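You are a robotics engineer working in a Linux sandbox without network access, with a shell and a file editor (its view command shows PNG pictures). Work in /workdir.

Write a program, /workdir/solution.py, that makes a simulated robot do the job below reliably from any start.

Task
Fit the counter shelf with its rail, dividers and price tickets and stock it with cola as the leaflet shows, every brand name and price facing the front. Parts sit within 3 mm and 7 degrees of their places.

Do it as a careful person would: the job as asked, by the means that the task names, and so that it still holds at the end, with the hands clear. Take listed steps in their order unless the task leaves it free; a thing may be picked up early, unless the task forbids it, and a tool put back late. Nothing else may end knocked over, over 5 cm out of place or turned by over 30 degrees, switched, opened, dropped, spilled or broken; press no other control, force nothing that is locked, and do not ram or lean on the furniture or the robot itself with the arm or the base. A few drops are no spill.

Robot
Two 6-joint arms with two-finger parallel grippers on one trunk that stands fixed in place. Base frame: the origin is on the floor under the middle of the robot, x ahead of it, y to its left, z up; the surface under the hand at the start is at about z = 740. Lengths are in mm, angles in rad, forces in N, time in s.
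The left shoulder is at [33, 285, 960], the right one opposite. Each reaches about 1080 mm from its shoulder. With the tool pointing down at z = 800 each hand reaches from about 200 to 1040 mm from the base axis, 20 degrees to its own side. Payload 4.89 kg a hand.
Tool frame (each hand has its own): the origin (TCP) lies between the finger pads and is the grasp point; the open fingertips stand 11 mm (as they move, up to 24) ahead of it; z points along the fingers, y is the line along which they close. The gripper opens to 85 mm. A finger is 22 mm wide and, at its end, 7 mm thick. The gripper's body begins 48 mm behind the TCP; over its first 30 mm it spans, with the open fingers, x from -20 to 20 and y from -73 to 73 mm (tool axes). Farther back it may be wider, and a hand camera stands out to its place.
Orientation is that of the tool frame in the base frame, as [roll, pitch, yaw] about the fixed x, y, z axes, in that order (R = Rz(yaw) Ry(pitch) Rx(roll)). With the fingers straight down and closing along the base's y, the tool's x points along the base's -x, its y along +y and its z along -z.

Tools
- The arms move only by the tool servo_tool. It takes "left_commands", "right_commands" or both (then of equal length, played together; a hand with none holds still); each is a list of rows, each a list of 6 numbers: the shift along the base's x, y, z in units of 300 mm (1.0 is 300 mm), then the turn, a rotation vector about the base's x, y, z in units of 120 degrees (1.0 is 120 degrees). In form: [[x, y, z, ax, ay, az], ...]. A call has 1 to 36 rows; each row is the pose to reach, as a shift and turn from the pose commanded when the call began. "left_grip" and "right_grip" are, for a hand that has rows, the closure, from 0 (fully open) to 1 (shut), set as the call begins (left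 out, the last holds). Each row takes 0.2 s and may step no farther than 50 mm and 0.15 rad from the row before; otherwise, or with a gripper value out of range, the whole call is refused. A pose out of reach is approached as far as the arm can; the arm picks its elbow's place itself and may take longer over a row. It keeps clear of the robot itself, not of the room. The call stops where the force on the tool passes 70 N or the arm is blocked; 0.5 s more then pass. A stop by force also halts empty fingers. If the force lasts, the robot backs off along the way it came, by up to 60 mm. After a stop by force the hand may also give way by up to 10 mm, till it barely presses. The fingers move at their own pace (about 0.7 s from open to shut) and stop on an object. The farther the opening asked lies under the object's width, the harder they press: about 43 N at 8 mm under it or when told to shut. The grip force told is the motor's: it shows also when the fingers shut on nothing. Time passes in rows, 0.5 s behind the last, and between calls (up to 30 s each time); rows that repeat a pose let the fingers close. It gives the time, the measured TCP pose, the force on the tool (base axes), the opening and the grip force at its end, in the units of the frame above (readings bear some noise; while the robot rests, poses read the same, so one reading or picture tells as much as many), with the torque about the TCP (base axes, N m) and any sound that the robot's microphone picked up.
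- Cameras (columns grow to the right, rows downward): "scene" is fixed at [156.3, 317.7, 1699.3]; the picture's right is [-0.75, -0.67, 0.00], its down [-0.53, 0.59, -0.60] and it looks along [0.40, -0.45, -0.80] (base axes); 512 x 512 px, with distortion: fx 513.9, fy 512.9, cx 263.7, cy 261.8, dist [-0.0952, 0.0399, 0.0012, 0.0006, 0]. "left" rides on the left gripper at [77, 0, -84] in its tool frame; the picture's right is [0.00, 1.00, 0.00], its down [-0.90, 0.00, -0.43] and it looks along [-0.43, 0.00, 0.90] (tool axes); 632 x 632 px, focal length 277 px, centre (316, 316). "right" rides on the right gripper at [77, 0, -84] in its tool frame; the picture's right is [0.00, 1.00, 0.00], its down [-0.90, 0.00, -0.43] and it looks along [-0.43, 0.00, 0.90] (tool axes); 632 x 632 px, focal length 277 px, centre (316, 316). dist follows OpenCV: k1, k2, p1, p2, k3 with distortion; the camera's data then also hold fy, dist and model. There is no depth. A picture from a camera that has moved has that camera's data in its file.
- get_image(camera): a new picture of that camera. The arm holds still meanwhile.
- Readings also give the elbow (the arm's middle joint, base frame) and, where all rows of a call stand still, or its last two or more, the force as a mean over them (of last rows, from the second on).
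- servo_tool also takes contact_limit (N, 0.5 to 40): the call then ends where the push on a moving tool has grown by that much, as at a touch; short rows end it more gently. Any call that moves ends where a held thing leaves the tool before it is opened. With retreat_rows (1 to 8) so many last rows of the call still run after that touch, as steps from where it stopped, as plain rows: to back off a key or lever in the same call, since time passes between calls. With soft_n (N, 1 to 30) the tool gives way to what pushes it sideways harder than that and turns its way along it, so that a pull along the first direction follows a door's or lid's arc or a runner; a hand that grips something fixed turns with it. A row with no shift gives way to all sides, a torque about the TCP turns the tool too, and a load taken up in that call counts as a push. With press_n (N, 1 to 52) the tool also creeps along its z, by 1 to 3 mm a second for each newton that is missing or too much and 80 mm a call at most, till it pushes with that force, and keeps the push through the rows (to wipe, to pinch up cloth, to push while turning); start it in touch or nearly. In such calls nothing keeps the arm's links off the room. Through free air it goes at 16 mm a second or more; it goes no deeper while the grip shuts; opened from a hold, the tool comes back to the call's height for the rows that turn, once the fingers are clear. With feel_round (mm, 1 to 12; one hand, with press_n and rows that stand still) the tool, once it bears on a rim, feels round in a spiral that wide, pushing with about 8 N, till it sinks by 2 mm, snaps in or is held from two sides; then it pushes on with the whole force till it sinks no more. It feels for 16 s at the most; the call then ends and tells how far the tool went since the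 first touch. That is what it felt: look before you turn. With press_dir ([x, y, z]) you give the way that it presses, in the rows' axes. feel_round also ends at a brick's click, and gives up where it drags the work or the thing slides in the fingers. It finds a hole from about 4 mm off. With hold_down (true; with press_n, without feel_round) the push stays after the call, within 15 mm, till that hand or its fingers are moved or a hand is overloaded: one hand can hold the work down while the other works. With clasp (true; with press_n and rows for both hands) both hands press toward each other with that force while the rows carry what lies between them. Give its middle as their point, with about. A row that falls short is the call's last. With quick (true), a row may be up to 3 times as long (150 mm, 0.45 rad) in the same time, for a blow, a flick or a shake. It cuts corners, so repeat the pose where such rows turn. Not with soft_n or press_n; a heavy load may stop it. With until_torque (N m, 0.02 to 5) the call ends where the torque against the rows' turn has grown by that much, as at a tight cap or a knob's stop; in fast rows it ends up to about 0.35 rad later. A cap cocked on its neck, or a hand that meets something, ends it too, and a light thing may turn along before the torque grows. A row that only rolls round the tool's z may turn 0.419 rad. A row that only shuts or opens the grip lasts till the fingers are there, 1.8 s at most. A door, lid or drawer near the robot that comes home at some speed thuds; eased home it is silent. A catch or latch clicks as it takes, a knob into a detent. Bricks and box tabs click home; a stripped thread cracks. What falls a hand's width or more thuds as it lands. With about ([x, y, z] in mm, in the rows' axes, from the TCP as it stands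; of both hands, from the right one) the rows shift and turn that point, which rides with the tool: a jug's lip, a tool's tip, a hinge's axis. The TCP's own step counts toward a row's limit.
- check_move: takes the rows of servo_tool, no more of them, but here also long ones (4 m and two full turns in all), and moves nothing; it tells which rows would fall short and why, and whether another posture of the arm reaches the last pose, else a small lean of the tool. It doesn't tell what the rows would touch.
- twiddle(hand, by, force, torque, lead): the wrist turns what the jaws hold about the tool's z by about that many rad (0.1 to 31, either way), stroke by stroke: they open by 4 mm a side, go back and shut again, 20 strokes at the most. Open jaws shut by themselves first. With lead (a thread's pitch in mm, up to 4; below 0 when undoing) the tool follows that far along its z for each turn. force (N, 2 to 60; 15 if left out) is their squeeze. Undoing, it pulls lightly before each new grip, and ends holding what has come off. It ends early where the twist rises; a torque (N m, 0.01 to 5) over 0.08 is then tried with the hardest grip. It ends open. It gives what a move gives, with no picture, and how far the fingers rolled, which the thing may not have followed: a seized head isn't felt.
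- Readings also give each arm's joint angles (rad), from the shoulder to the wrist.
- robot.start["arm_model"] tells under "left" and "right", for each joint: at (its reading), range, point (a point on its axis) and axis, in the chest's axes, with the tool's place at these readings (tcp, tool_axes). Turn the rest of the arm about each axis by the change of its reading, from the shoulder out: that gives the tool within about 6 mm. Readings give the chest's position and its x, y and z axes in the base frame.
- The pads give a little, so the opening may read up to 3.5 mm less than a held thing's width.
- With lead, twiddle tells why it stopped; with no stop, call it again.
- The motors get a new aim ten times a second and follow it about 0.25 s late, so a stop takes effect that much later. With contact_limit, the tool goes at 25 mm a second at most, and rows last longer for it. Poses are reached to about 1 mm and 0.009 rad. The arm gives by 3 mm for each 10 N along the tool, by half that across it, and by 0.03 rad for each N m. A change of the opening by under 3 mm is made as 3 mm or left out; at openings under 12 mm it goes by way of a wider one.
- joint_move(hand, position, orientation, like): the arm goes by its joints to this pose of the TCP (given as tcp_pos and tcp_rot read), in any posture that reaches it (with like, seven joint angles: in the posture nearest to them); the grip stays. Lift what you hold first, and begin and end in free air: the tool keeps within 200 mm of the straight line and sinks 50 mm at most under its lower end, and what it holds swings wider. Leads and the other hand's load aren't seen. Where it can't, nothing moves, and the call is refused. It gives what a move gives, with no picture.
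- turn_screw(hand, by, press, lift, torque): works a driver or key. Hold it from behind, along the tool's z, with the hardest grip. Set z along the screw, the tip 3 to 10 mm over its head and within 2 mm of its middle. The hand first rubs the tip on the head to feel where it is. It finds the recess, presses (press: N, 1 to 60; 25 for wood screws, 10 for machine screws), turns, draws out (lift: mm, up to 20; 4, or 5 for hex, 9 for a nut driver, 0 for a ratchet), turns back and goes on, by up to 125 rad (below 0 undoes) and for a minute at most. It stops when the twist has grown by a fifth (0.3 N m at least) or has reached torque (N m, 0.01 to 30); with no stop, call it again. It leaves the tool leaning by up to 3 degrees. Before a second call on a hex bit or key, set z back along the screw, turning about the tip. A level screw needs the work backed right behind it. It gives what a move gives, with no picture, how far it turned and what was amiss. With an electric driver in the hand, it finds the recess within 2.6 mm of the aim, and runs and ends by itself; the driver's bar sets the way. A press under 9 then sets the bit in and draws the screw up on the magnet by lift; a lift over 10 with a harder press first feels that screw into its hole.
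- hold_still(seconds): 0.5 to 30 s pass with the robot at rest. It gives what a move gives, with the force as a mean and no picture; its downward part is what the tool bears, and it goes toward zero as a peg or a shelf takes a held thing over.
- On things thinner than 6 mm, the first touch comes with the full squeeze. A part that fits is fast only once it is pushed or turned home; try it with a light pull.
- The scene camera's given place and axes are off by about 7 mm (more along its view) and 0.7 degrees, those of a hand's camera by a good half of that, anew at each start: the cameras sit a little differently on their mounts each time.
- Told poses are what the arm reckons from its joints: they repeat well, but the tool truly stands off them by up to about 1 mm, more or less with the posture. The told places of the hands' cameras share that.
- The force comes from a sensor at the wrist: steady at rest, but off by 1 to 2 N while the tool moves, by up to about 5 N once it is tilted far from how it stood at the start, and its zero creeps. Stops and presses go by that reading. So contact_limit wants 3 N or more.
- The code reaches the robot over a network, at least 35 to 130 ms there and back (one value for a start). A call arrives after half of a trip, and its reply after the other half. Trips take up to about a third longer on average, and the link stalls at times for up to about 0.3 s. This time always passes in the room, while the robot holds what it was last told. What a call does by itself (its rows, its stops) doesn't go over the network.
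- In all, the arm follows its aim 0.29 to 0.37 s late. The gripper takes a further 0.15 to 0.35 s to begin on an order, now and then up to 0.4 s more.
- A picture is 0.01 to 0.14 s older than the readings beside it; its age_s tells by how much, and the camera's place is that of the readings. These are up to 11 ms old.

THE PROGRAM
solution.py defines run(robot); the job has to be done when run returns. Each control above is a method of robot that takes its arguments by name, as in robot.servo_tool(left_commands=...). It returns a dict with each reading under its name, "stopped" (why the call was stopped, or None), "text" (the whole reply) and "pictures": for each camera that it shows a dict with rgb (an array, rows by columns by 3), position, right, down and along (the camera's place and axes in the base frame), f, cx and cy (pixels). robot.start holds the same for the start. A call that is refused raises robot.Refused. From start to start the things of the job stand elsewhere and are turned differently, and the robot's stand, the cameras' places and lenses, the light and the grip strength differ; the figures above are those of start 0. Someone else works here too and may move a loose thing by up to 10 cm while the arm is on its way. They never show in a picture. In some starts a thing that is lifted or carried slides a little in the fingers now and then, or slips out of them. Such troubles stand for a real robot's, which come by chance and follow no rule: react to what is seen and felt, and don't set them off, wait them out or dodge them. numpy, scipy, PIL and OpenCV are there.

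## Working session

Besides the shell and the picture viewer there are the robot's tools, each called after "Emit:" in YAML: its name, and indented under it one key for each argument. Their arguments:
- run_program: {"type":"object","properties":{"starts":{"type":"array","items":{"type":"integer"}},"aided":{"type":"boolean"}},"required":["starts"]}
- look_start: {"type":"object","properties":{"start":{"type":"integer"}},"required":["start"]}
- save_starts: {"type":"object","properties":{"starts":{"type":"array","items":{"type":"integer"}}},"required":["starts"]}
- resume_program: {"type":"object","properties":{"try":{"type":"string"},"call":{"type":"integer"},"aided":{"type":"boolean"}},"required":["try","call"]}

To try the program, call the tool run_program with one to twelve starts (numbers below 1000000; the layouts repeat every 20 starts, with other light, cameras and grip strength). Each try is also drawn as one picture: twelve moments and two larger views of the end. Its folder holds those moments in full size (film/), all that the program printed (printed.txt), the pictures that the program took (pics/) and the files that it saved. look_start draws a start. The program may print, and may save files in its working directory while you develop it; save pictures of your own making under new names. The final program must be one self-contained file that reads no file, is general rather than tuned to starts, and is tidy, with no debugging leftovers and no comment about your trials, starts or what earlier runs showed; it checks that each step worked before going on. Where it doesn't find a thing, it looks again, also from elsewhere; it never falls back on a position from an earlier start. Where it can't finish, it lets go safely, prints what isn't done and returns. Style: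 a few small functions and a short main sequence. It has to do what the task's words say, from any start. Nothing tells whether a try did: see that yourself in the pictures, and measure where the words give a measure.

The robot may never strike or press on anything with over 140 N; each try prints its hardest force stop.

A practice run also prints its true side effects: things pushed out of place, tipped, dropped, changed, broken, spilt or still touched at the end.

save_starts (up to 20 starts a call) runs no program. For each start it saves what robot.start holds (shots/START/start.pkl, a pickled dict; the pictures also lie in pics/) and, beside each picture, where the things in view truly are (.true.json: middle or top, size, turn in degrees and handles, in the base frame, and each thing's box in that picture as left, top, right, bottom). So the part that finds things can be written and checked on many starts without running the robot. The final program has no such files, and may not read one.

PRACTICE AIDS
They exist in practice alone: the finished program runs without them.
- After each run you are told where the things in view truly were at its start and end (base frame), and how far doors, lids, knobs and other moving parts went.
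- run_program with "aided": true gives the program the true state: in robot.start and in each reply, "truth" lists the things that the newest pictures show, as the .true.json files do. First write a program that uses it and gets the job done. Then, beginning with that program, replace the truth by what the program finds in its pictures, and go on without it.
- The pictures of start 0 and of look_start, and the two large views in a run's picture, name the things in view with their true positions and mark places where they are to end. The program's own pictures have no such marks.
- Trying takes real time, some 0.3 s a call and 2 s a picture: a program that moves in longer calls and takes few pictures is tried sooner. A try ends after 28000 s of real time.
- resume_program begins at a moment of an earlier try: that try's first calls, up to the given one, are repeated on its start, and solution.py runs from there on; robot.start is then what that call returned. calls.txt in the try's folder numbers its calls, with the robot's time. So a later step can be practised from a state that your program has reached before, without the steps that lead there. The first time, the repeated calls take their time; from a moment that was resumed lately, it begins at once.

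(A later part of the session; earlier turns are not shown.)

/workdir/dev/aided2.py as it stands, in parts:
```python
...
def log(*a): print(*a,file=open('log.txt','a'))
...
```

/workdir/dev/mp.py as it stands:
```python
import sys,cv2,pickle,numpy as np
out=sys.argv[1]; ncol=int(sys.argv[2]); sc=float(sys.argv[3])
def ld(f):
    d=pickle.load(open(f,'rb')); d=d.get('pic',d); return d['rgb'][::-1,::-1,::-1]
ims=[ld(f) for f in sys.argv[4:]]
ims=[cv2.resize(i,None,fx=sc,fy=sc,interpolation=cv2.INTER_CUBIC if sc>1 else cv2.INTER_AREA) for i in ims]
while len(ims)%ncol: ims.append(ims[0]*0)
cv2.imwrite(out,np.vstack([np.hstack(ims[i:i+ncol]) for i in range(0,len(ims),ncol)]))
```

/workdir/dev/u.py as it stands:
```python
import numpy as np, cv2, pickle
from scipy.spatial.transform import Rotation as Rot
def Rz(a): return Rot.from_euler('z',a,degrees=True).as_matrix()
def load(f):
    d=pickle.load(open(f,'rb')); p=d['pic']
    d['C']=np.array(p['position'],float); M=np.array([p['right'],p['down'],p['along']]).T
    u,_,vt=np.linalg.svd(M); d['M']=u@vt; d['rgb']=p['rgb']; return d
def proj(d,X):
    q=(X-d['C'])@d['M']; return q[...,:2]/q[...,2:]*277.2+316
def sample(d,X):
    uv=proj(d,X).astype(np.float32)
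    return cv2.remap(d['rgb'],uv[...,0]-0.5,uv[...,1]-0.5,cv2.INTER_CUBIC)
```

View /workdir/pics/a.png

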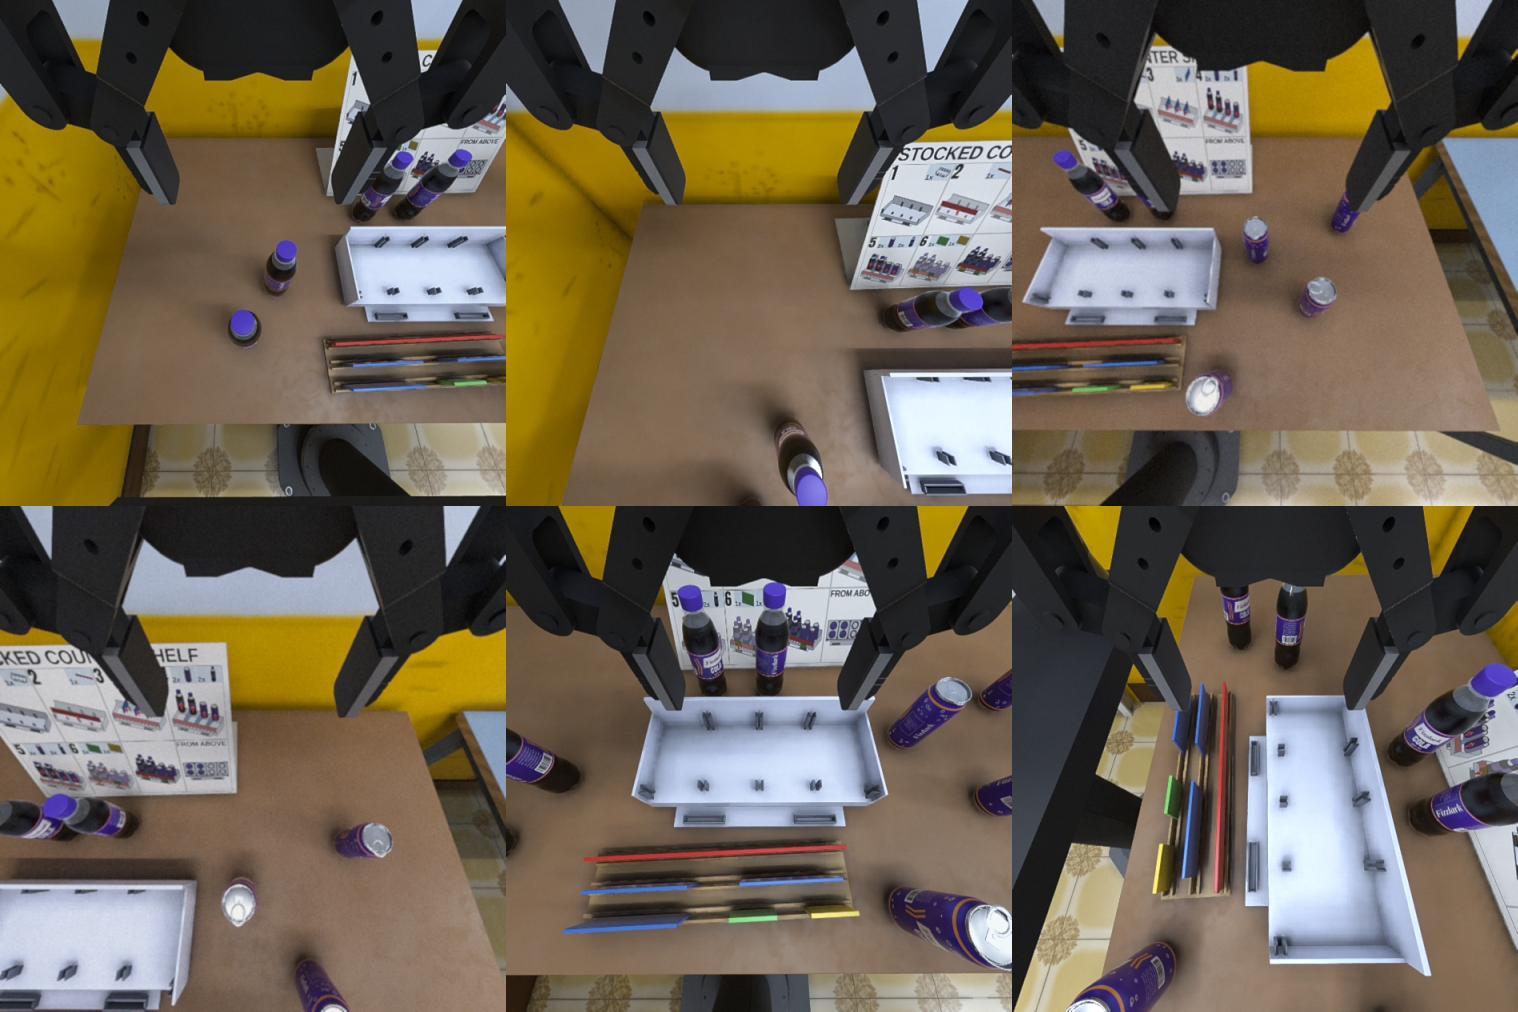

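View /workdir/pics/b.png

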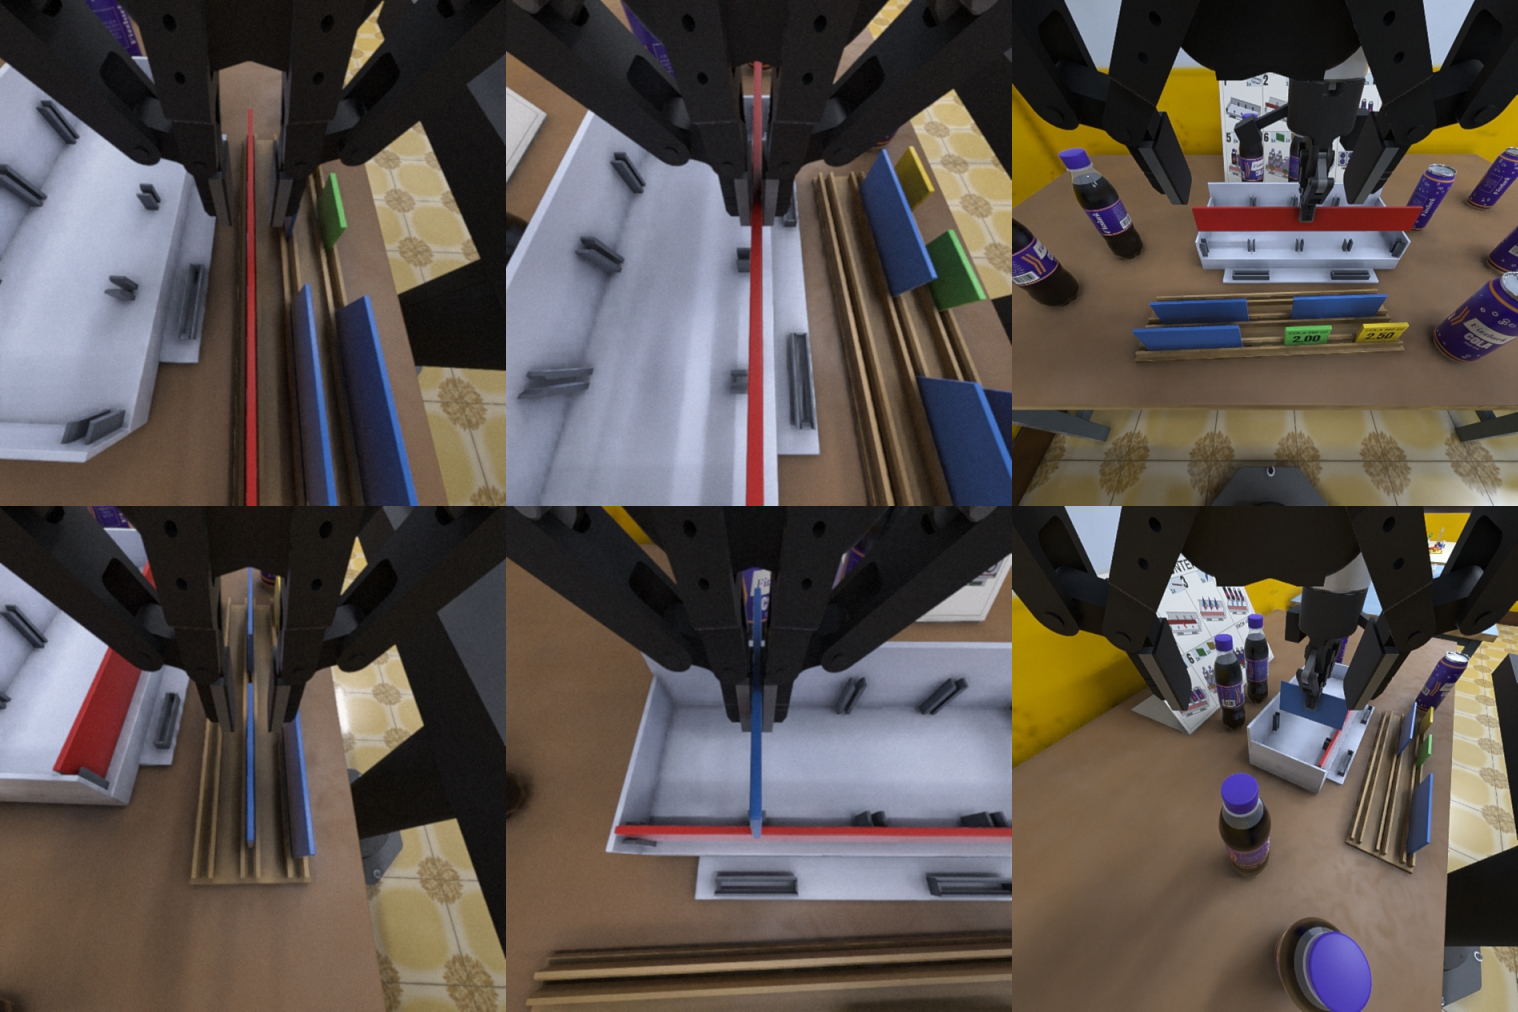

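View /workdir/pics/c.png

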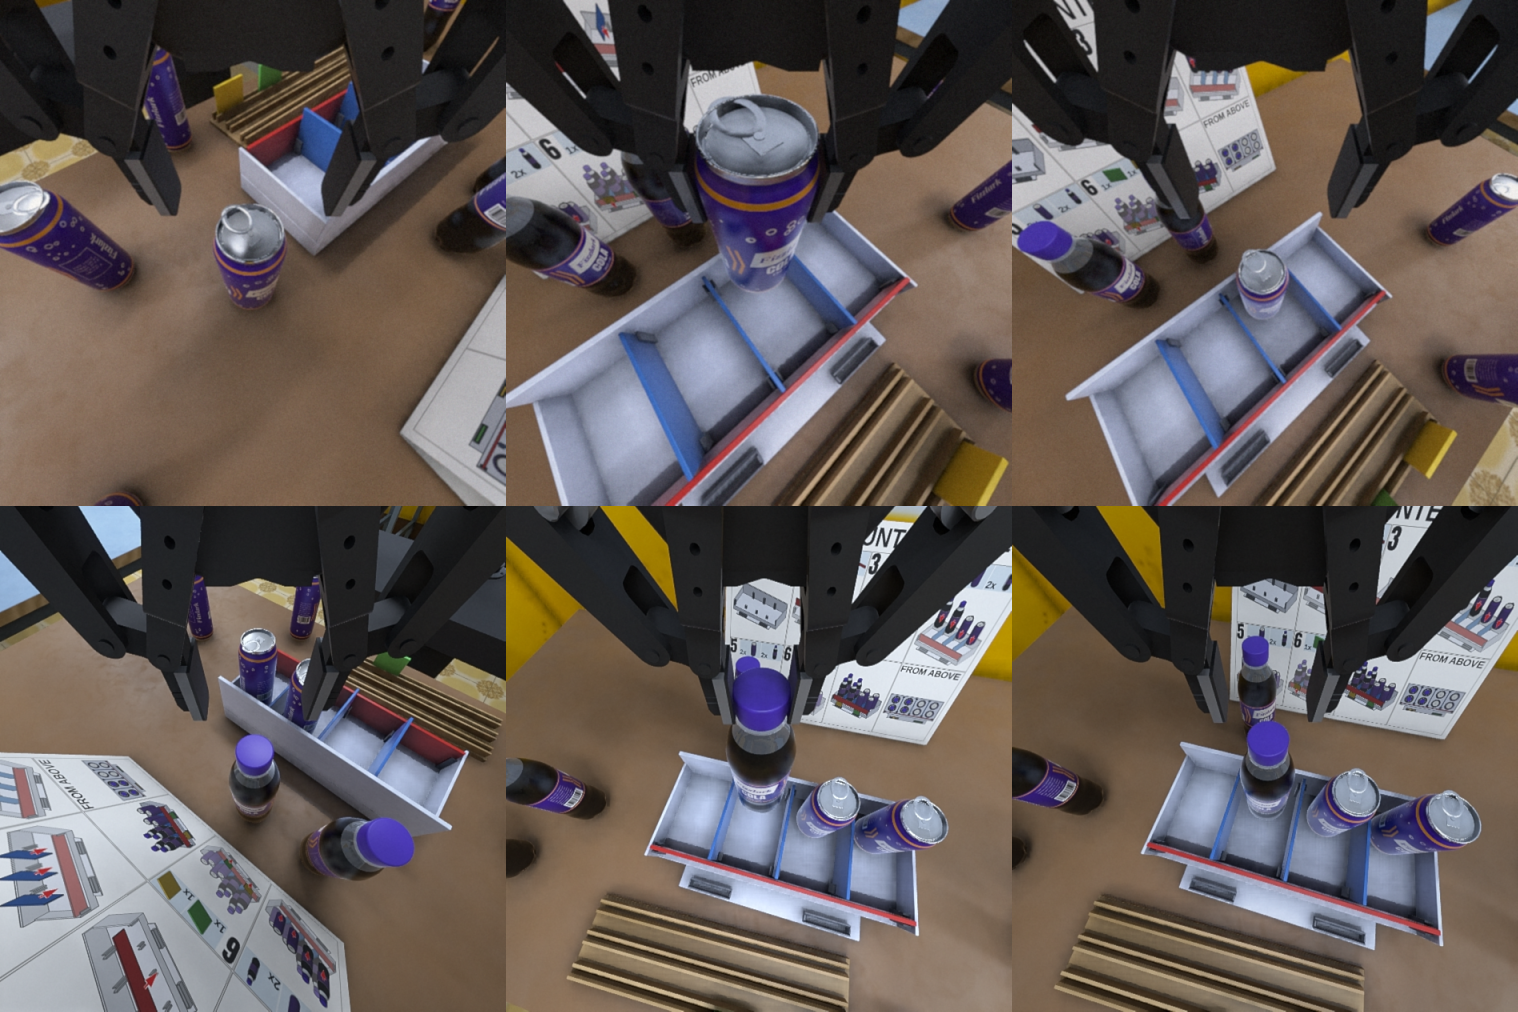

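```bash
cd /workdir && python -c "
import pickle,json
s=pickle.load(open('shots/0/start.pkl','rb'))
print([k for k in s]); 
for h in ('left','right'):
  m=s['arm_model'][h]
  for k,v in m.items():
    if isinstance(v,list) and isinstance(v[0],dict):
      for j in v: print(h,j)
    else: print(h,k,v)
print({k:v for k,v in s['arm_model'].items() if k not in('left','right')})
print({k:v for k,v in s['pictures']['left'].items() if k!='rgb'})
d=pickle.load(open('runs/011_start5/right006_pre_rail.pkl','rb')); print(d['truth'][:3]); print(d['rep'])
"
```

```text
['stopped', 'text', 'clock', 'left_tcp_pos', 'left_tcp_rot', 'left_contact_force', 'left_torque', 'left_grip_width', 'left_grasp_force', 'left_joint angles', 'left_elbow', 'right_tcp_pos', 'right_tcp_rot', 'right_contact_force', 'right_torque', 'right_grip_width', 'right_grasp_force', 'right_joint angles', 'right_elbow', 'chest position', 'chest axes', 'pictures', 'arm_model']
left at [0.19827, 0.14382, 0.0, 1.65806, 1.80275, 1.56992, 0.19914]
left range [[-2.96706, 2.96706], [-1.65806, 1.95477], [0.0, 0.0], [0.03491, 2.86234], [-1.15192, 4.76475], [-2.96706, 2.96706], [-3.05433, 3.05433]]
left point [[60.0, 420.0, 0.0], [32.8, 284.7, 0.0], [32.8, 284.7, 0.0], [118.3, 401.1, 420.6], [492.4, 326.0, 330.8], [467.4, 201.4, 330.8], [565.5, 181.6, 230.9]]
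left axis [[0.0, 0.0, -1.0], [0.197, 0.9804, 0.0], [0.0, 0.0, 0.0], [0.197, 0.9804, 0.0], [-0.197, -0.9804, 0.0], [0.9804, -0.197, 0.0009], [-0.0007, 0.001, 1.0]]
left slides [False, False, False, False, False, False, False]
left tcp [565.6, 181.5, 88.9]
left tool_axes [[-1.0, -0.0009, -0.0007], [-0.0009, 1.0, -0.001], [0.0007, -0.001, -1.0]]
right at [-0.11292, 0.32271, 0.0, 1.41372, 1.73713, 1.57027, -0.11345]
right range [[-2.96706, 2.96706], [-1.65806, 1.95477], [0.0, 0.0], [0.03491, 2.86234], [-1.15192, 4.76475], [-2.96706, 2.96706], [-3.05433, 3.05433]]
right point [[60.0, -420.0, 0.0], [75.6, -282.9, 0.0], [75.6, -282.9, 0.0], [194.7, -428.2, 403.1], [578.9, -471.8, 338.4], [593.2, -345.6, 338.4], [692.6, -356.9, 238.5]]
right axis [[0.0, 0.0, 1.0], [0.1128, 0.9936, 0.0], [0.0, 0.0, 0.0], [0.1128, 0.9936, 0.0], [-0.1128, -0.9936, 0.0], [-0.9936, 0.1128, -0.0008], [0.0008, 0.0004, -1.0]]
right slides [False, False, False, False, False, False, False]
right tcp [692.8, -356.8, 96.5]
right tool_axes [[-1.0, -0.0005, -0.0008], [-0.0005, 1.0, 0.0004], [0.0008, 0.0004, -1.0]]
{}
{'position': array([ 487.4,  182.2, 1133.5]), 'right': array([-2.e-04,  1.e+00, -2.e-03]), 'down': array([0.902 , 0.0011, 0.4318]), 'along': array([ 0.4318, -0.0017, -0.902 ]), 'f': 277.2, 'cx': 316.0, 'cy': 316.0, 'age_s': 0.043}
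[{'name': 'front rail', 'centre': [398.0, 7.0, 770.0], 'size': [342.0, 5.0, 45.0], 'yaw': -88.0, 'tilt': 0, 'foot_top_z': [748.0, 793.0]}, {'name': 'shelf divider', 'centre': [358.0, 97.0, 778.0], 'size': [123.0, 4.0, 60.0], 'yaw': -88.0, 'tilt': 0, 'foot_top_z': [748.0, 808.0]}, {'name': 'shelf divider', 'centre': [366.0, -87.0, 778.0], 'size': [123.0, 4.0, 60.0], 'yaw': -88.0, 'tilt': 0, 'foot_top_z': [748.0, 808.0]}]
{'stopped': None, 'clock': 45.0, 'left_tcp_pos': [500.2, 449.9, 1119.6], 'left_tcp_rot': [-3.138, 0.002, -3.14], 'left_contact_force': [0.3, -0.5, -0.4], 'left_torque': [0.06, 0.03, -0.01], 'left_grip_width': 85.3, 'left_grasp_force': 0.0, 'left_joint angles': [-0.379, -0.169, 0.0, 1.785, 1.616, 1.567, -0.377], 'left_elbow': [-4.0, 387.1, 1379.2], 'right_tcp_pos': [397.7, 6.4, 865.9], 'right_tcp_rot': [-3.14, 0.0, 1.604], 'right_contact_force': [-0.4, -0.2, 0.2], 'right_torque': [0.04, -0.07, 0.01], 'right_grip_width': 19.7, 'right_grasp_force': 0.0, 'right_joint angles': [0.653, 0.312, 0.0, 1.97, 2.283, 1.571, 2.19], 'right_elbow': [160.1, -335.0, 1364.1], "right joints allow a turn about the tool's z of": [0.873, -5.236], 'chest position': [-0.0, 0.0, 959.9], 'chest axes': [[1.0, 0.0, 0.0], [0.0, 1.0, 0.0], [0.0, 0.0, 1.0]]}
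```

```bash
cd /workdir && cat > dev/col.py <<'E'
import sys,glob; sys.path.insert(0,'dev')
from u import *
import json
def chroma(rgb):
    L=np.log(rgb.astype(np.float32)+6); return np.stack([L[...,0]-L[...,1],L[...,2]-L[...,1],L.mean(-1)],-1)
def ld(f):
    d=load(f); return d
for run in ['010_start3']+[f'011_start{i}' for i in range(4,12)]:
  for h in ('left','right'):
    acc={}
    for f in sorted(glob.glob(f'runs/{run}/{h}00[1-5]*.pkl')):
        d=ld(f); c=chroma(d['rgb'])
        def add(n,X):
            uv=proj(d,np.array(X,float).reshape(-1,3)).round().astype(int); ok=(uv>0).all(1)&(uv[:,0]<631)&(uv[:,1]<360)
            acc.setdefault(n,[]).extend(c[uv[ok,1],uv[ok,0]])
        for t in d['truth']:
            C=np.array(t['centre']); R=Rz(t['yaw']); n=t['name']; g=np.random.uniform(-1,1,(30,3))
            if 'counter' in n: add('shelf',C+g*[30,140,0]+[20,0,-20]); add('table',C+g*[80,300,0]+[0,0,-50]+np.c_[g[:,0]*0,np.sign(g[:,1])*230,g[:,0]*0])
            elif 'bottle' in n: add('cap',C+g*[6,6,0]+[0,0,94])
            elif 'can' in n: add('can',C+g*[10,10,20]-[0,0,30])
            elif 'leaf' in n or 'slot' in n: pass
            else: add(n.split()[-1] if 'tick' not in n else n.split()[0],C+(g*[t['size'][0]*.4,0,6]+[0,0,t['size'][2]/2-9])@R.T)
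    print(run[4:],h[0],' | '.join(f'{k[:5]} '+' '.join('%.2f'%x for x in np.median(acc[k],0)) for k in ('shelf','table','cap','can','rail','divider','green','yellow') if len(acc.get(k,[]))))
E
python dev/col.py
python - <<'E'
import pickle,cv2,numpy as np
ims=[pickle.load(open(f'/workdir/shots/{i}/start.pkl','rb'))['pictures'][h]['rgb'][::-1,::-1,::-1][230:] for i in range(20) for h in ('left','right')]
ims=[cv2.resize(i,None,fx=.45,fy=.45,interpolation=cv2.INTER_AREA) for i in ims]
cv2.imwrite('/workdir/pics/a.png',np.vstack([np.hstack(ims[i:i+5]) for i in range(0,40,5)]))
E
```

```text
start3 l shelf -0.09 0.13 5.32 | table 0.17 -0.23 4.56 | cap 0.22 1.08 4.50 | can 0.08 0.38 4.43 | rail 0.80 -0.07 4.53 | divid -0.27 0.39 4.76 | green -0.41 -0.43 5.07 | yello 0.07 -0.67 5.20
start3 r shelf -0.08 0.11 5.26 | table 0.19 -0.24 4.60 | can 0.26 0.47 4.19 | rail 0.41 -0.22 4.03 | divid 0.05 0.15 4.02 | green -0.08 -0.44 3.93 | yello 0.14 -0.35 4.03
start4 l shelf -0.07 0.10 5.47 | table 0.18 -0.17 4.61 | cap 0.23 1.08 4.70 | can 0.09 0.41 4.40 | rail 0.83 -0.04 4.32 | divid -0.13 0.46 4.33 | green -0.35 -0.46 4.31 | yello 0.13 -0.94 4.33
start4 r shelf -0.08 0.15 5.11 | table 0.21 -0.20 4.46 | can 0.27 0.64 4.14 | rail 0.81 -0.06 4.30 | divid -0.17 0.45 4.16 | green -0.35 -0.48 4.17 | yello 0.12 -0.83 4.17
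start5 l shelf -0.07 0.11 5.45 | table 0.18 -0.20 4.55 | cap 0.22 1.03 4.69 | can 0.38 0.79 3.93 | rail 0.69 -0.13 4.24 | divid -0.08 0.34 4.62 | green -0.32 -0.43 4.70 | yello 0.12 -0.88 4.30
start5 r shelf -0.04 0.12 5.22 | table 0.23 -0.21 4.53 | cap 0.30 1.10 4.61 | can 0.33 0.56 4.05 | rail 0.95 -0.05 4.40 | divid -0.12 0.42 4.25 | green -0.29 -0.54 4.04 | yello 0.17 -0.97 4.15
start6 l shelf -0.06 0.16 5.27 | table 0.20 -0.16 4.40 | cap 0.24 1.07 4.54 | can 0.42 0.86 3.75 | rail 0.74 -0.02 4.26 | divid -0.22 0.46 4.47 | green -0.35 -0.50 4.12 | yello 0.11 -0.81 4.94
start6 r shelf -0.06 0.15 5.06 | table 0.20 -0.17 4.18 | can 0.25 0.49 4.14 | rail 0.94 -0.02 4.40 | divid -0.33 0.49 4.48 | green -0.48 -0.56 4.70 | yello 0.11 -0.87 4.86
start7 l shelf -0.03 0.06 5.51 | table 0.23 -0.20 4.74 | cap 0.23 0.96 4.92 | can 0.41 0.84 3.88 | rail 0.78 -0.10 4.39 | divid 0.00 0.37 4.30 | green -0.23 -0.46 4.34 | yello 0.19 -0.76 4.33
start7 r shelf -0.04 0.11 5.31 | table 0.24 -0.24 4.75 | can 0.34 0.57 4.19 | rail 0.82 -0.02 4.71 | divid -0.32 0.44 4.87 | green -0.41 -0.58 5.01 | yello 0.12 -0.86 4.90
start8 l shelf -0.03 0.12 5.33 | table 0.24 -0.22 4.50 | cap 0.28 1.04 4.64 | can 0.38 0.74 3.91 | rail 0.86 -0.06 4.57 | divid -0.24 0.44 4.71 | green -0.34 -0.42 4.89 | yello 0.15 -0.70 5.00
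start8 r shelf -0.13 0.19 5.10 | table 0.14 -0.16 4.44 | cap 0.23 1.19 4.60 | can 0.17 0.46 4.30 | rail 0.84 0.02 4.23 | divid -0.24 0.52 4.11 | green -0.39 -0.48 4.02 | yello 0.08 -0.93 4.09
start9 l shelf -0.07 0.14 5.31 | table 0.19 -0.18 4.49 | cap 0.23 1.08 4.62 | can 0.16 0.82 4.15 | rail 0.73 0.04 4.74 | divid -0.29 0.47 4.72 | green -0.37 -0.40 4.99 | yello 0.08 -0.73 5.11
start9 r shelf -0.05 0.19 5.35 | table 0.22 -0.14 4.76 | cap 0.32 1.15 4.48 | can 0.32 0.76 4.27 | rail 0.84 -0.02 4.43 | divid -0.14 0.48 4.34 | green -0.36 -0.45 4.33 | yello 0.16 -0.80 4.43
start10 l shelf -0.02 0.10 5.19 | table 0.23 -0.24 4.43 | cap 0.29 1.04 4.48 | can 0.46 0.87 3.56 | rail 0.81 -0.17 4.25 | divid -0.04 0.35 4.15 | green -0.18 -0.52 4.05 | yello 0.20 -0.80 4.14
start10 r shelf -0.07 0.12 5.12 | table 0.21 -0.23 4.55 | can 0.27 0.35 4.13 | rail 0.88 -0.16 4.12 | divid -0.15 0.42 4.12 | green -0.36 -0.56 4.02 | yello 0.16 -0.92 4.03
start11 l shelf -0.11 0.14 5.37 | table 0.14 -0.17 4.63 | cap 0.19 1.08 4.72 | can 0.28 0.83 3.88 | rail 0.73 -0.03 4.66 | divid -0.35 0.46 4.84 | green -0.39 -0.41 4.98 | yello 0.04 -0.76 5.14
start11 r shelf -0.16 0.21 5.22 | table 0.09 -0.12 4.54 | cap 0.18 1.18 4.66 | can 0.15 0.50 4.34 | rail 0.81 0.07 4.51 | divid -0.39 0.54 4.75 | green -0.53 -0.44 4.88 | yello 0.01 -0.79 4.92
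```

View /workdir/pics/a.png

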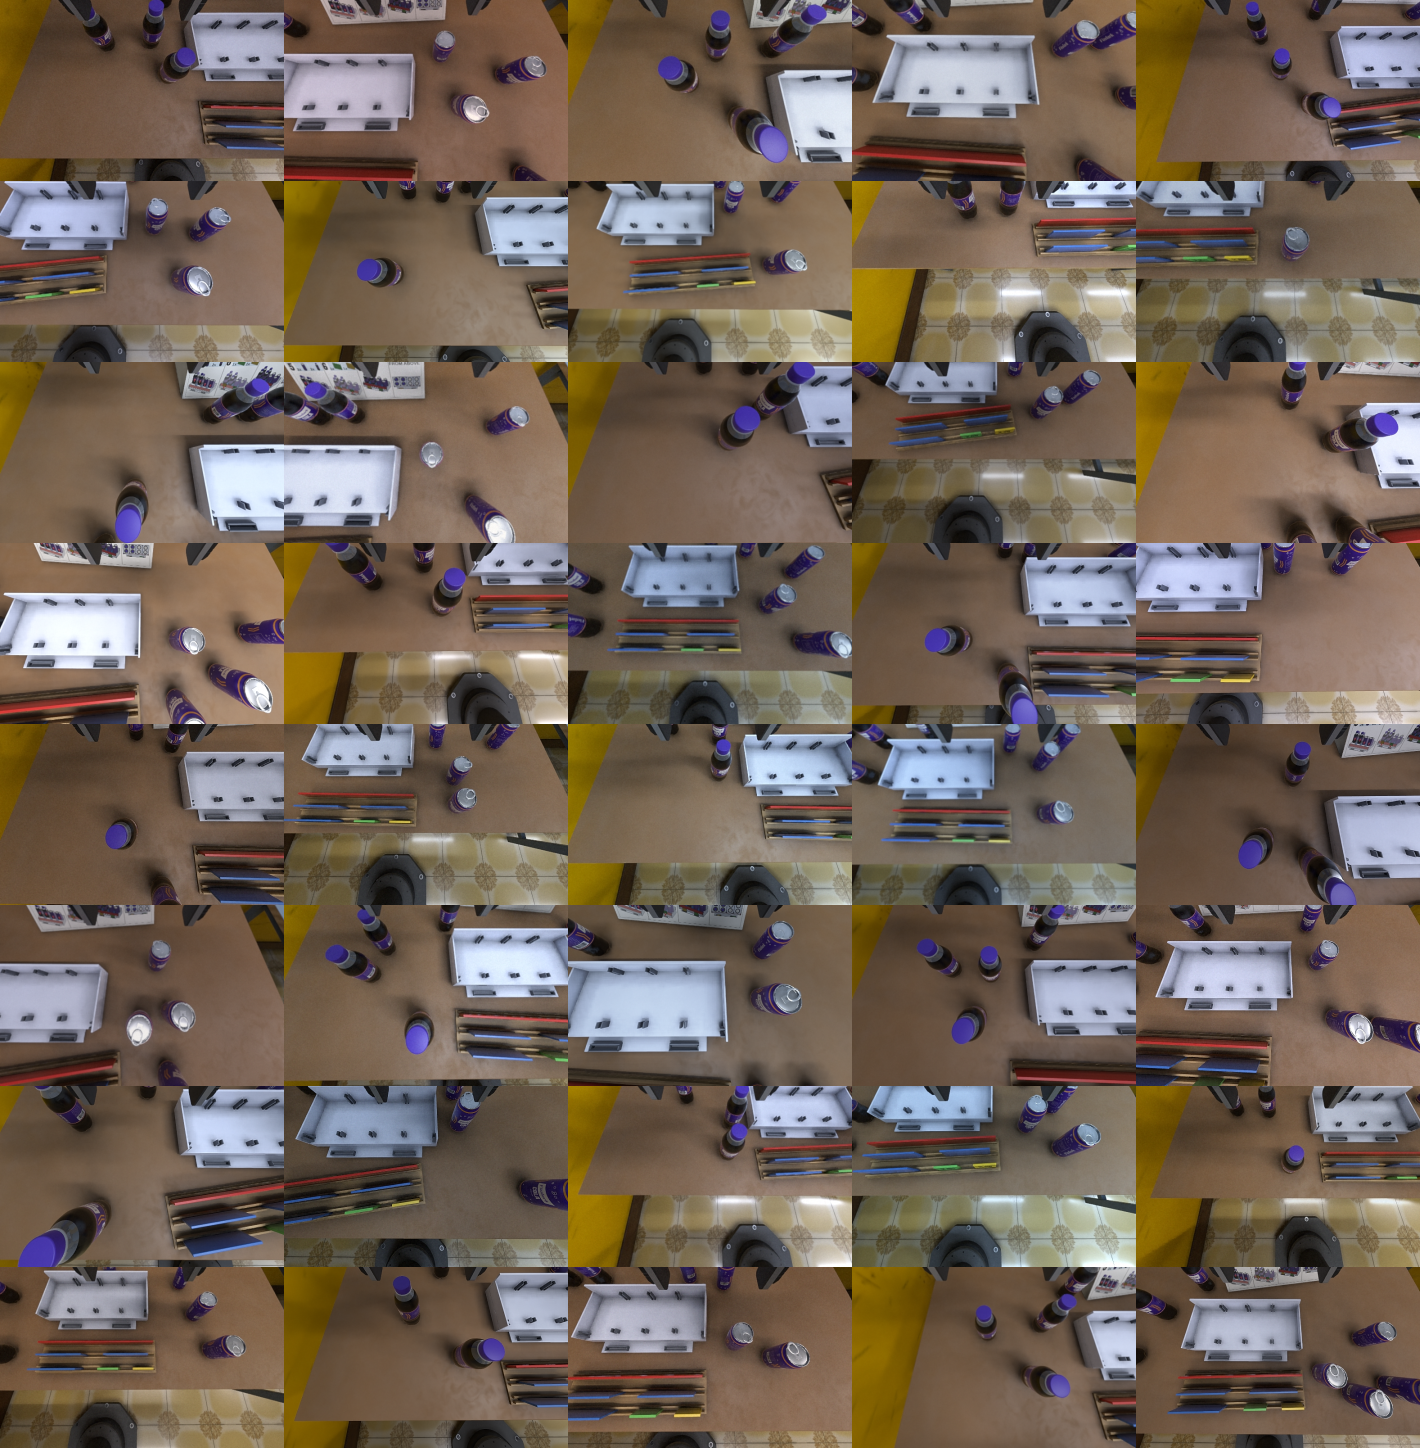

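```bash
cd /workdir && cat > dev/cls.py <<'E'
import sys,glob; sys.path.insert(0,'dev')
from u import *
HUES=dict(red=(-12,22,.55),yellow=(-78,14,.7),green=(-120,25,.35),blue=(125,26,.25),purple=(58,38,.22))
COL=dict(red=(255,0,0),yellow=(255,255,0),green=(0,255,0),blue=(0,120,255),purple=(200,0,255),pale=(255,255,255),dark=(0,90,90))
def lg(rgb):
    L=np.log(cv2.GaussianBlur(rgb.astype(np.float32),(0,0),.8)+8); return L[...,0]-L[...,1]+1j*(L[...,2]-L[...,1]),L.mean(-1)
def classes(f):
    d=load(f); import os
    c0,l0=lg(load(sorted(glob.glob(os.path.dirname(f)+'/'+d['hand']+'00*'))[0])['rgb'])
    s=c0[130:330,150:480]; w=np.median(s.real)+1j*np.median(s.imag)-(.26-.32j)
    c,l=lg(d['rgb']); c-=w; o=np.zeros((632,632,3),np.uint8)+np.uint8([60,40,20])
    top=np.percentile(l,75)
    o[(abs(c)<.19)&(l>top-.3)]=COL['pale']; o[(l<top-.9)]=COL['dark']
    for k,(h,dh,s) in HUES.items(): o[(abs(np.angle(c*np.exp(-1j*np.radians(h)),deg=True))<dh)&(abs(c)>s)]=COL[k]
    return o
ims=[classes(f)[::-1,::-1,::-1] for f in sys.argv[1:]]
ims=[cv2.resize(i,None,fx=.8,fy=.8,interpolation=cv2.INTER_AREA) for i in ims]
cv2.imwrite('pics/a.png',np.vstack([np.hstack(ims[i:i+3]) for i in range(0,len(ims),3)]))
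E
d=runs/011_start5; python dev/cls.py $d/right001* $d/left003* $d/left006* $d/right019* $d/left012* $d/right036* runs/011_start10/right009* runs/011_start6/right020* runs/011_start8/right003*
```

```text
(no output)
```

View /workdir/pics/a.png

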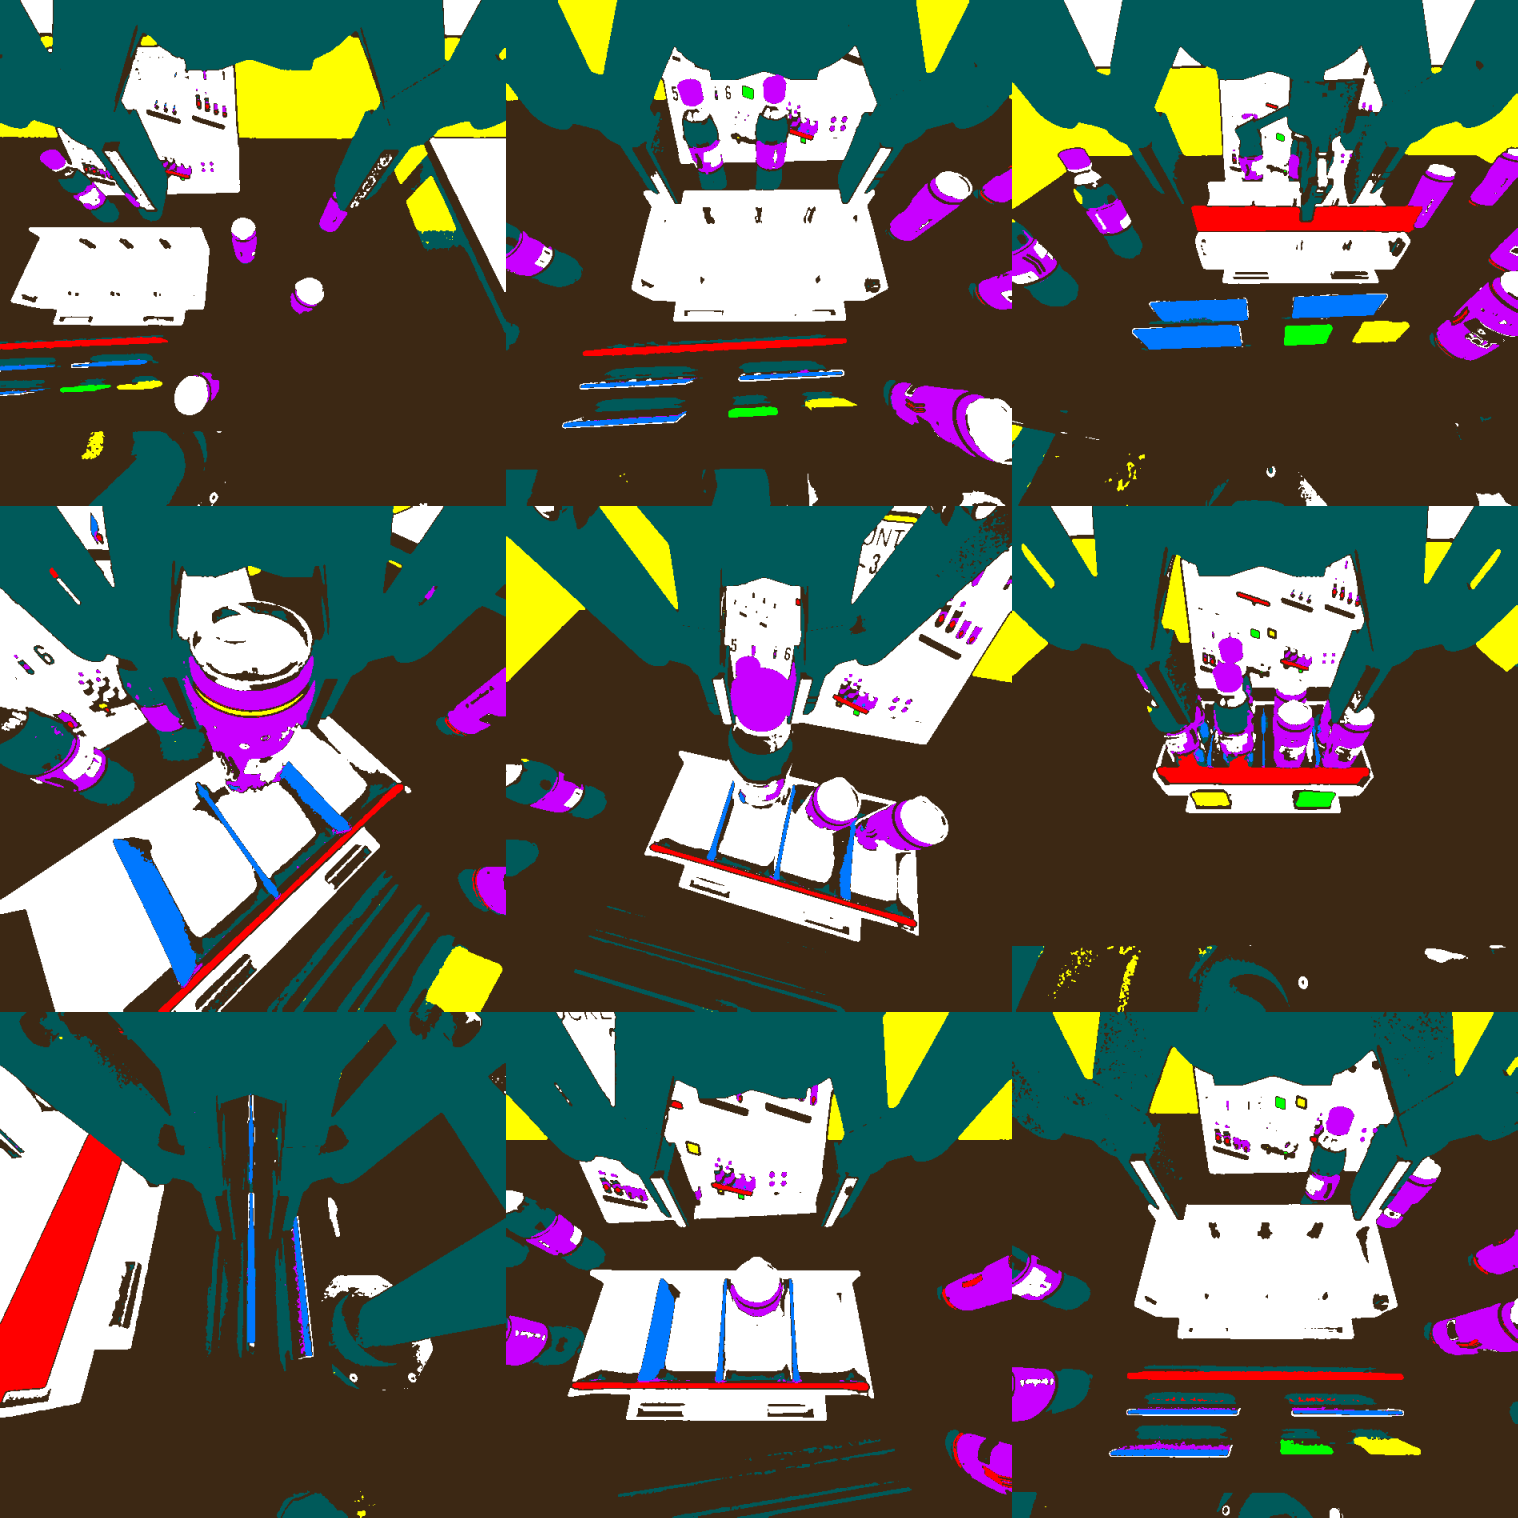

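```bash
cd /workdir && ls runs/005_start7/*.pkl | xargs -n1 basename | tr '\n' ' '; python dev/mp.py pics/a.png 3 0.8 runs/005_start7/can{0,4,8}.pkl runs/005_start7/bot{0,4,8}.pkl; python - <<'E'
import pickle,cv2,numpy as np
o=[]
for f,b in (('runs/011_start8/left006_obs_rail.pkl',(240,60,460,300)),('runs/011_start5/left008_obs_divider.pkl',(270,40,490,280))):
    im=pickle.load(open(f,'rb'))['pic']['rgb'][::-1,::-1,::-1][b[1]:b[3],b[0]:b[2]]
    o.append((255*(cv2.resize(im,None,fx=3,fy=3,interpolation=cv2.INTER_CUBIC)/255)**.55).astype(np.uint8))
cv2.imwrite('pics/b.png',np.hstack(o))
E
```

```text
bot0.pkl bot1.pkl bot2.pkl bot3.pkl bot4.pkl bot5.pkl bot6.pkl bot7.pkl bot8.pkl can0.pkl can1.pkl can2.pkl can3.pkl can4.pkl can5.pkl can6.pkl can7.pkl can8.pkl lf0.pkl lf1.pkl lf2.pkl lf3.pkl lf4.pkl lf5.pkl lf6.pkl lf7.pkl lf8.pkl lf9.pkl 
```

View /workdir/pics/a.png

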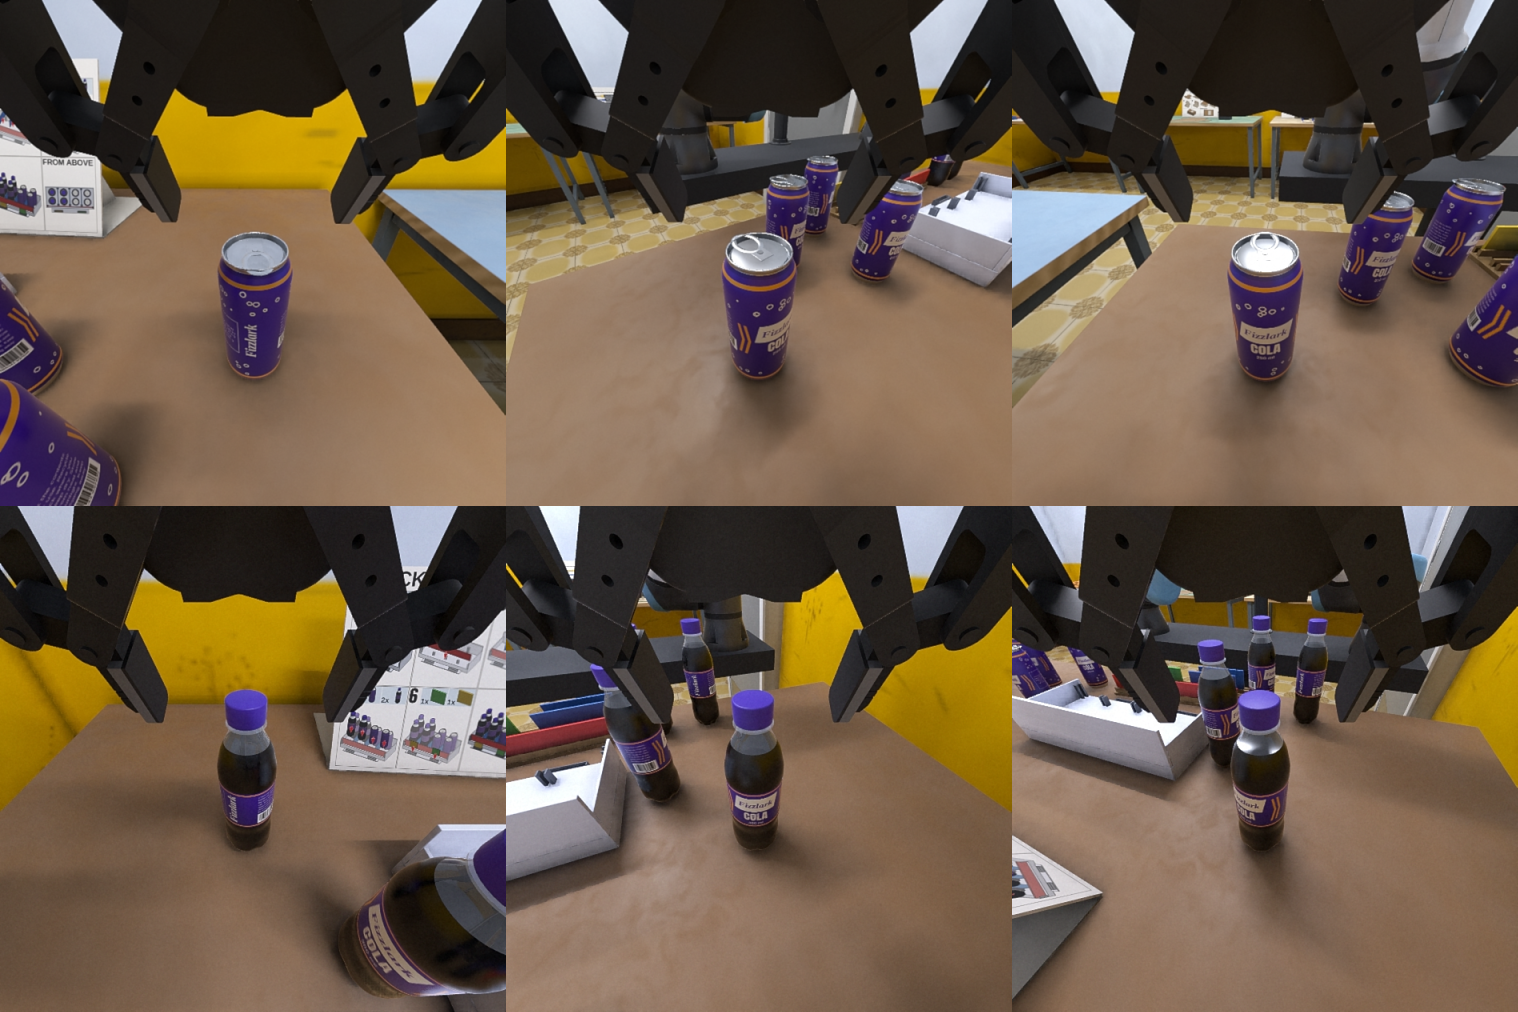

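View /workdir/pics/b.png

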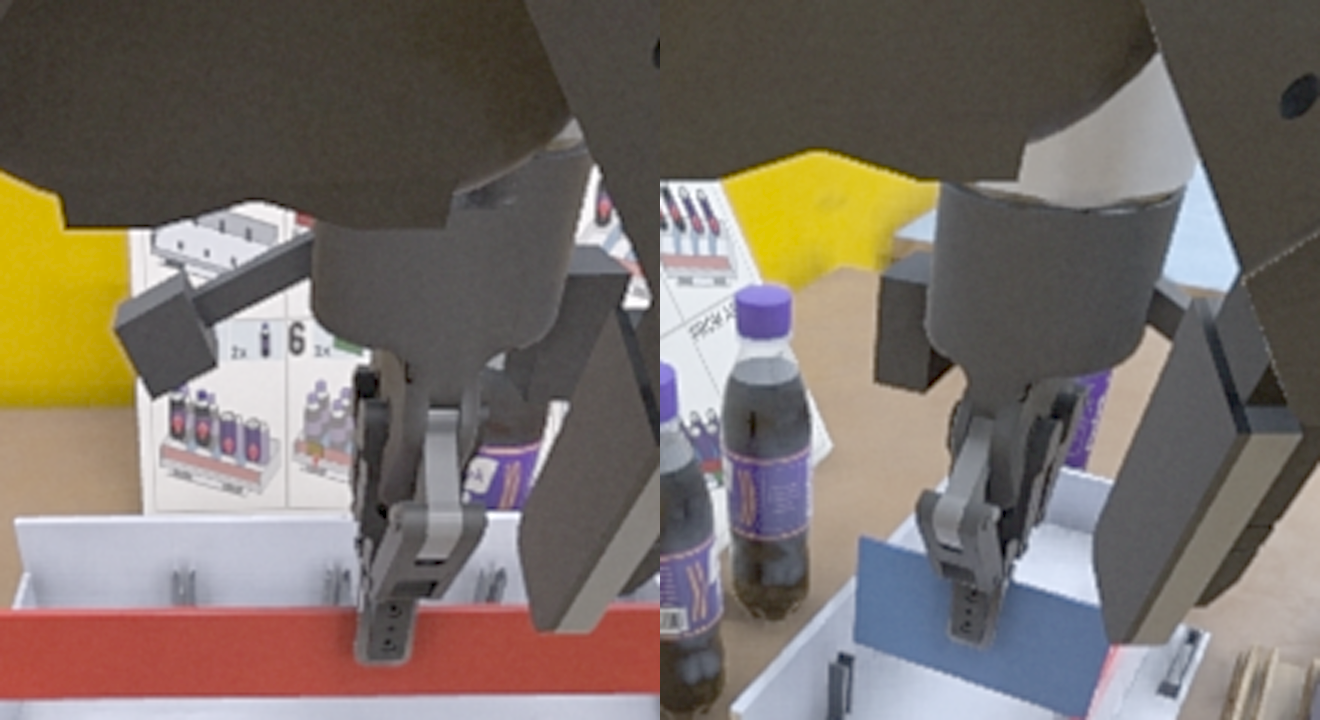

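```bash
cd /workdir && cat > dev/grip.py <<'E'
import sys; sys.path.insert(0,'dev')
from u import *
def rect(f,plane,off):
    d=load(f); r=d['rep']; R=Rot.from_euler('xyz',r['right_tcp_rot']).as_matrix(); p=np.array(r['right_tcp_pos'])
    a,z=np.meshgrid(np.arange(-110,130,.5),np.arange(-190,50,.5))
    X=np.stack([a,a*0+off,z] if plane=='x' else [a*0+off,a,z],-1)@R.T+p
    im=(255*(sample(d,X)/255)**.55).astype(np.uint8)
    for v in range(-100,130,20): cv2.line(im,((v+110)*2,0),((v+110)*2,480),(0,255,0),1); cv2.putText(im,str(v),((v+110)*2,470),0,.35,(0,0,0))
    for v in range(-180,50,20): cv2.line(im,(0,(v+190)*2),(480,(v+190)*2),(0,255,0),1); cv2.putText(im,str(v),(0,(v+190)*2),0,.35,(0,0,0))
    print((d['C']-p)@R, p)
    return im[...,::-1]
cv2.imwrite('pics/a.png',np.hstack([rect('runs/011_start8/left006_obs_rail.pkl','x',0),rect('runs/011_start5/left008_obs_divider.pkl','x',0),rect('runs/011_start8/left007_obs_post.pkl','x',0)]))
E
python dev/grip.py; ls runs/006_start0 runs/004_start0 | tr '\n' ' '
```

```text
[  60.55664026 -277.80016399 -180.74266847] [631.9  49.6 872.1]
[  89.51801767  313.80313092 -216.32144955] [537.7  36.2 875.1]
[  60.75643659 -276.79916895 -181.34107499] [631.9  49.6 872.1]
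runs/004_start0: calls.txt closed.pkl closed.png film film.png fr0.pkl fr0.png fr1.pkl fr1.png fr2.pkl fr2.png g0.pkl g0.png g25.pkl g25.png g50.pkl g50.png g75.pkl g75.png pics printed.txt sh0.pkl sh0.png sh1.pkl sh1.png sh10.pkl sh10.png sh11.pkl sh11.png sh12.pkl sh12.png sh13.pkl sh13.png sh14.pkl sh14.png sh15.pkl sh15.png sh16.pkl sh16.png sh17.pkl sh17.png sh2.pkl sh2.png sh3.pkl sh3.png sh4.pkl sh4.png sh5.pkl sh5.png sh6.pkl sh6.png sh7.pkl sh7.png sh8.pkl sh8.png sh9.pkl sh9.png solution.py  runs/006_start0: calls.txt film film.png grip.pkl grip.png in.pkl in.png log.txt obs.pkl obs.png obs2.pkl obs2.png over.pkl over.png pics pre.pkl pre.png printed.txt solution.py 
```

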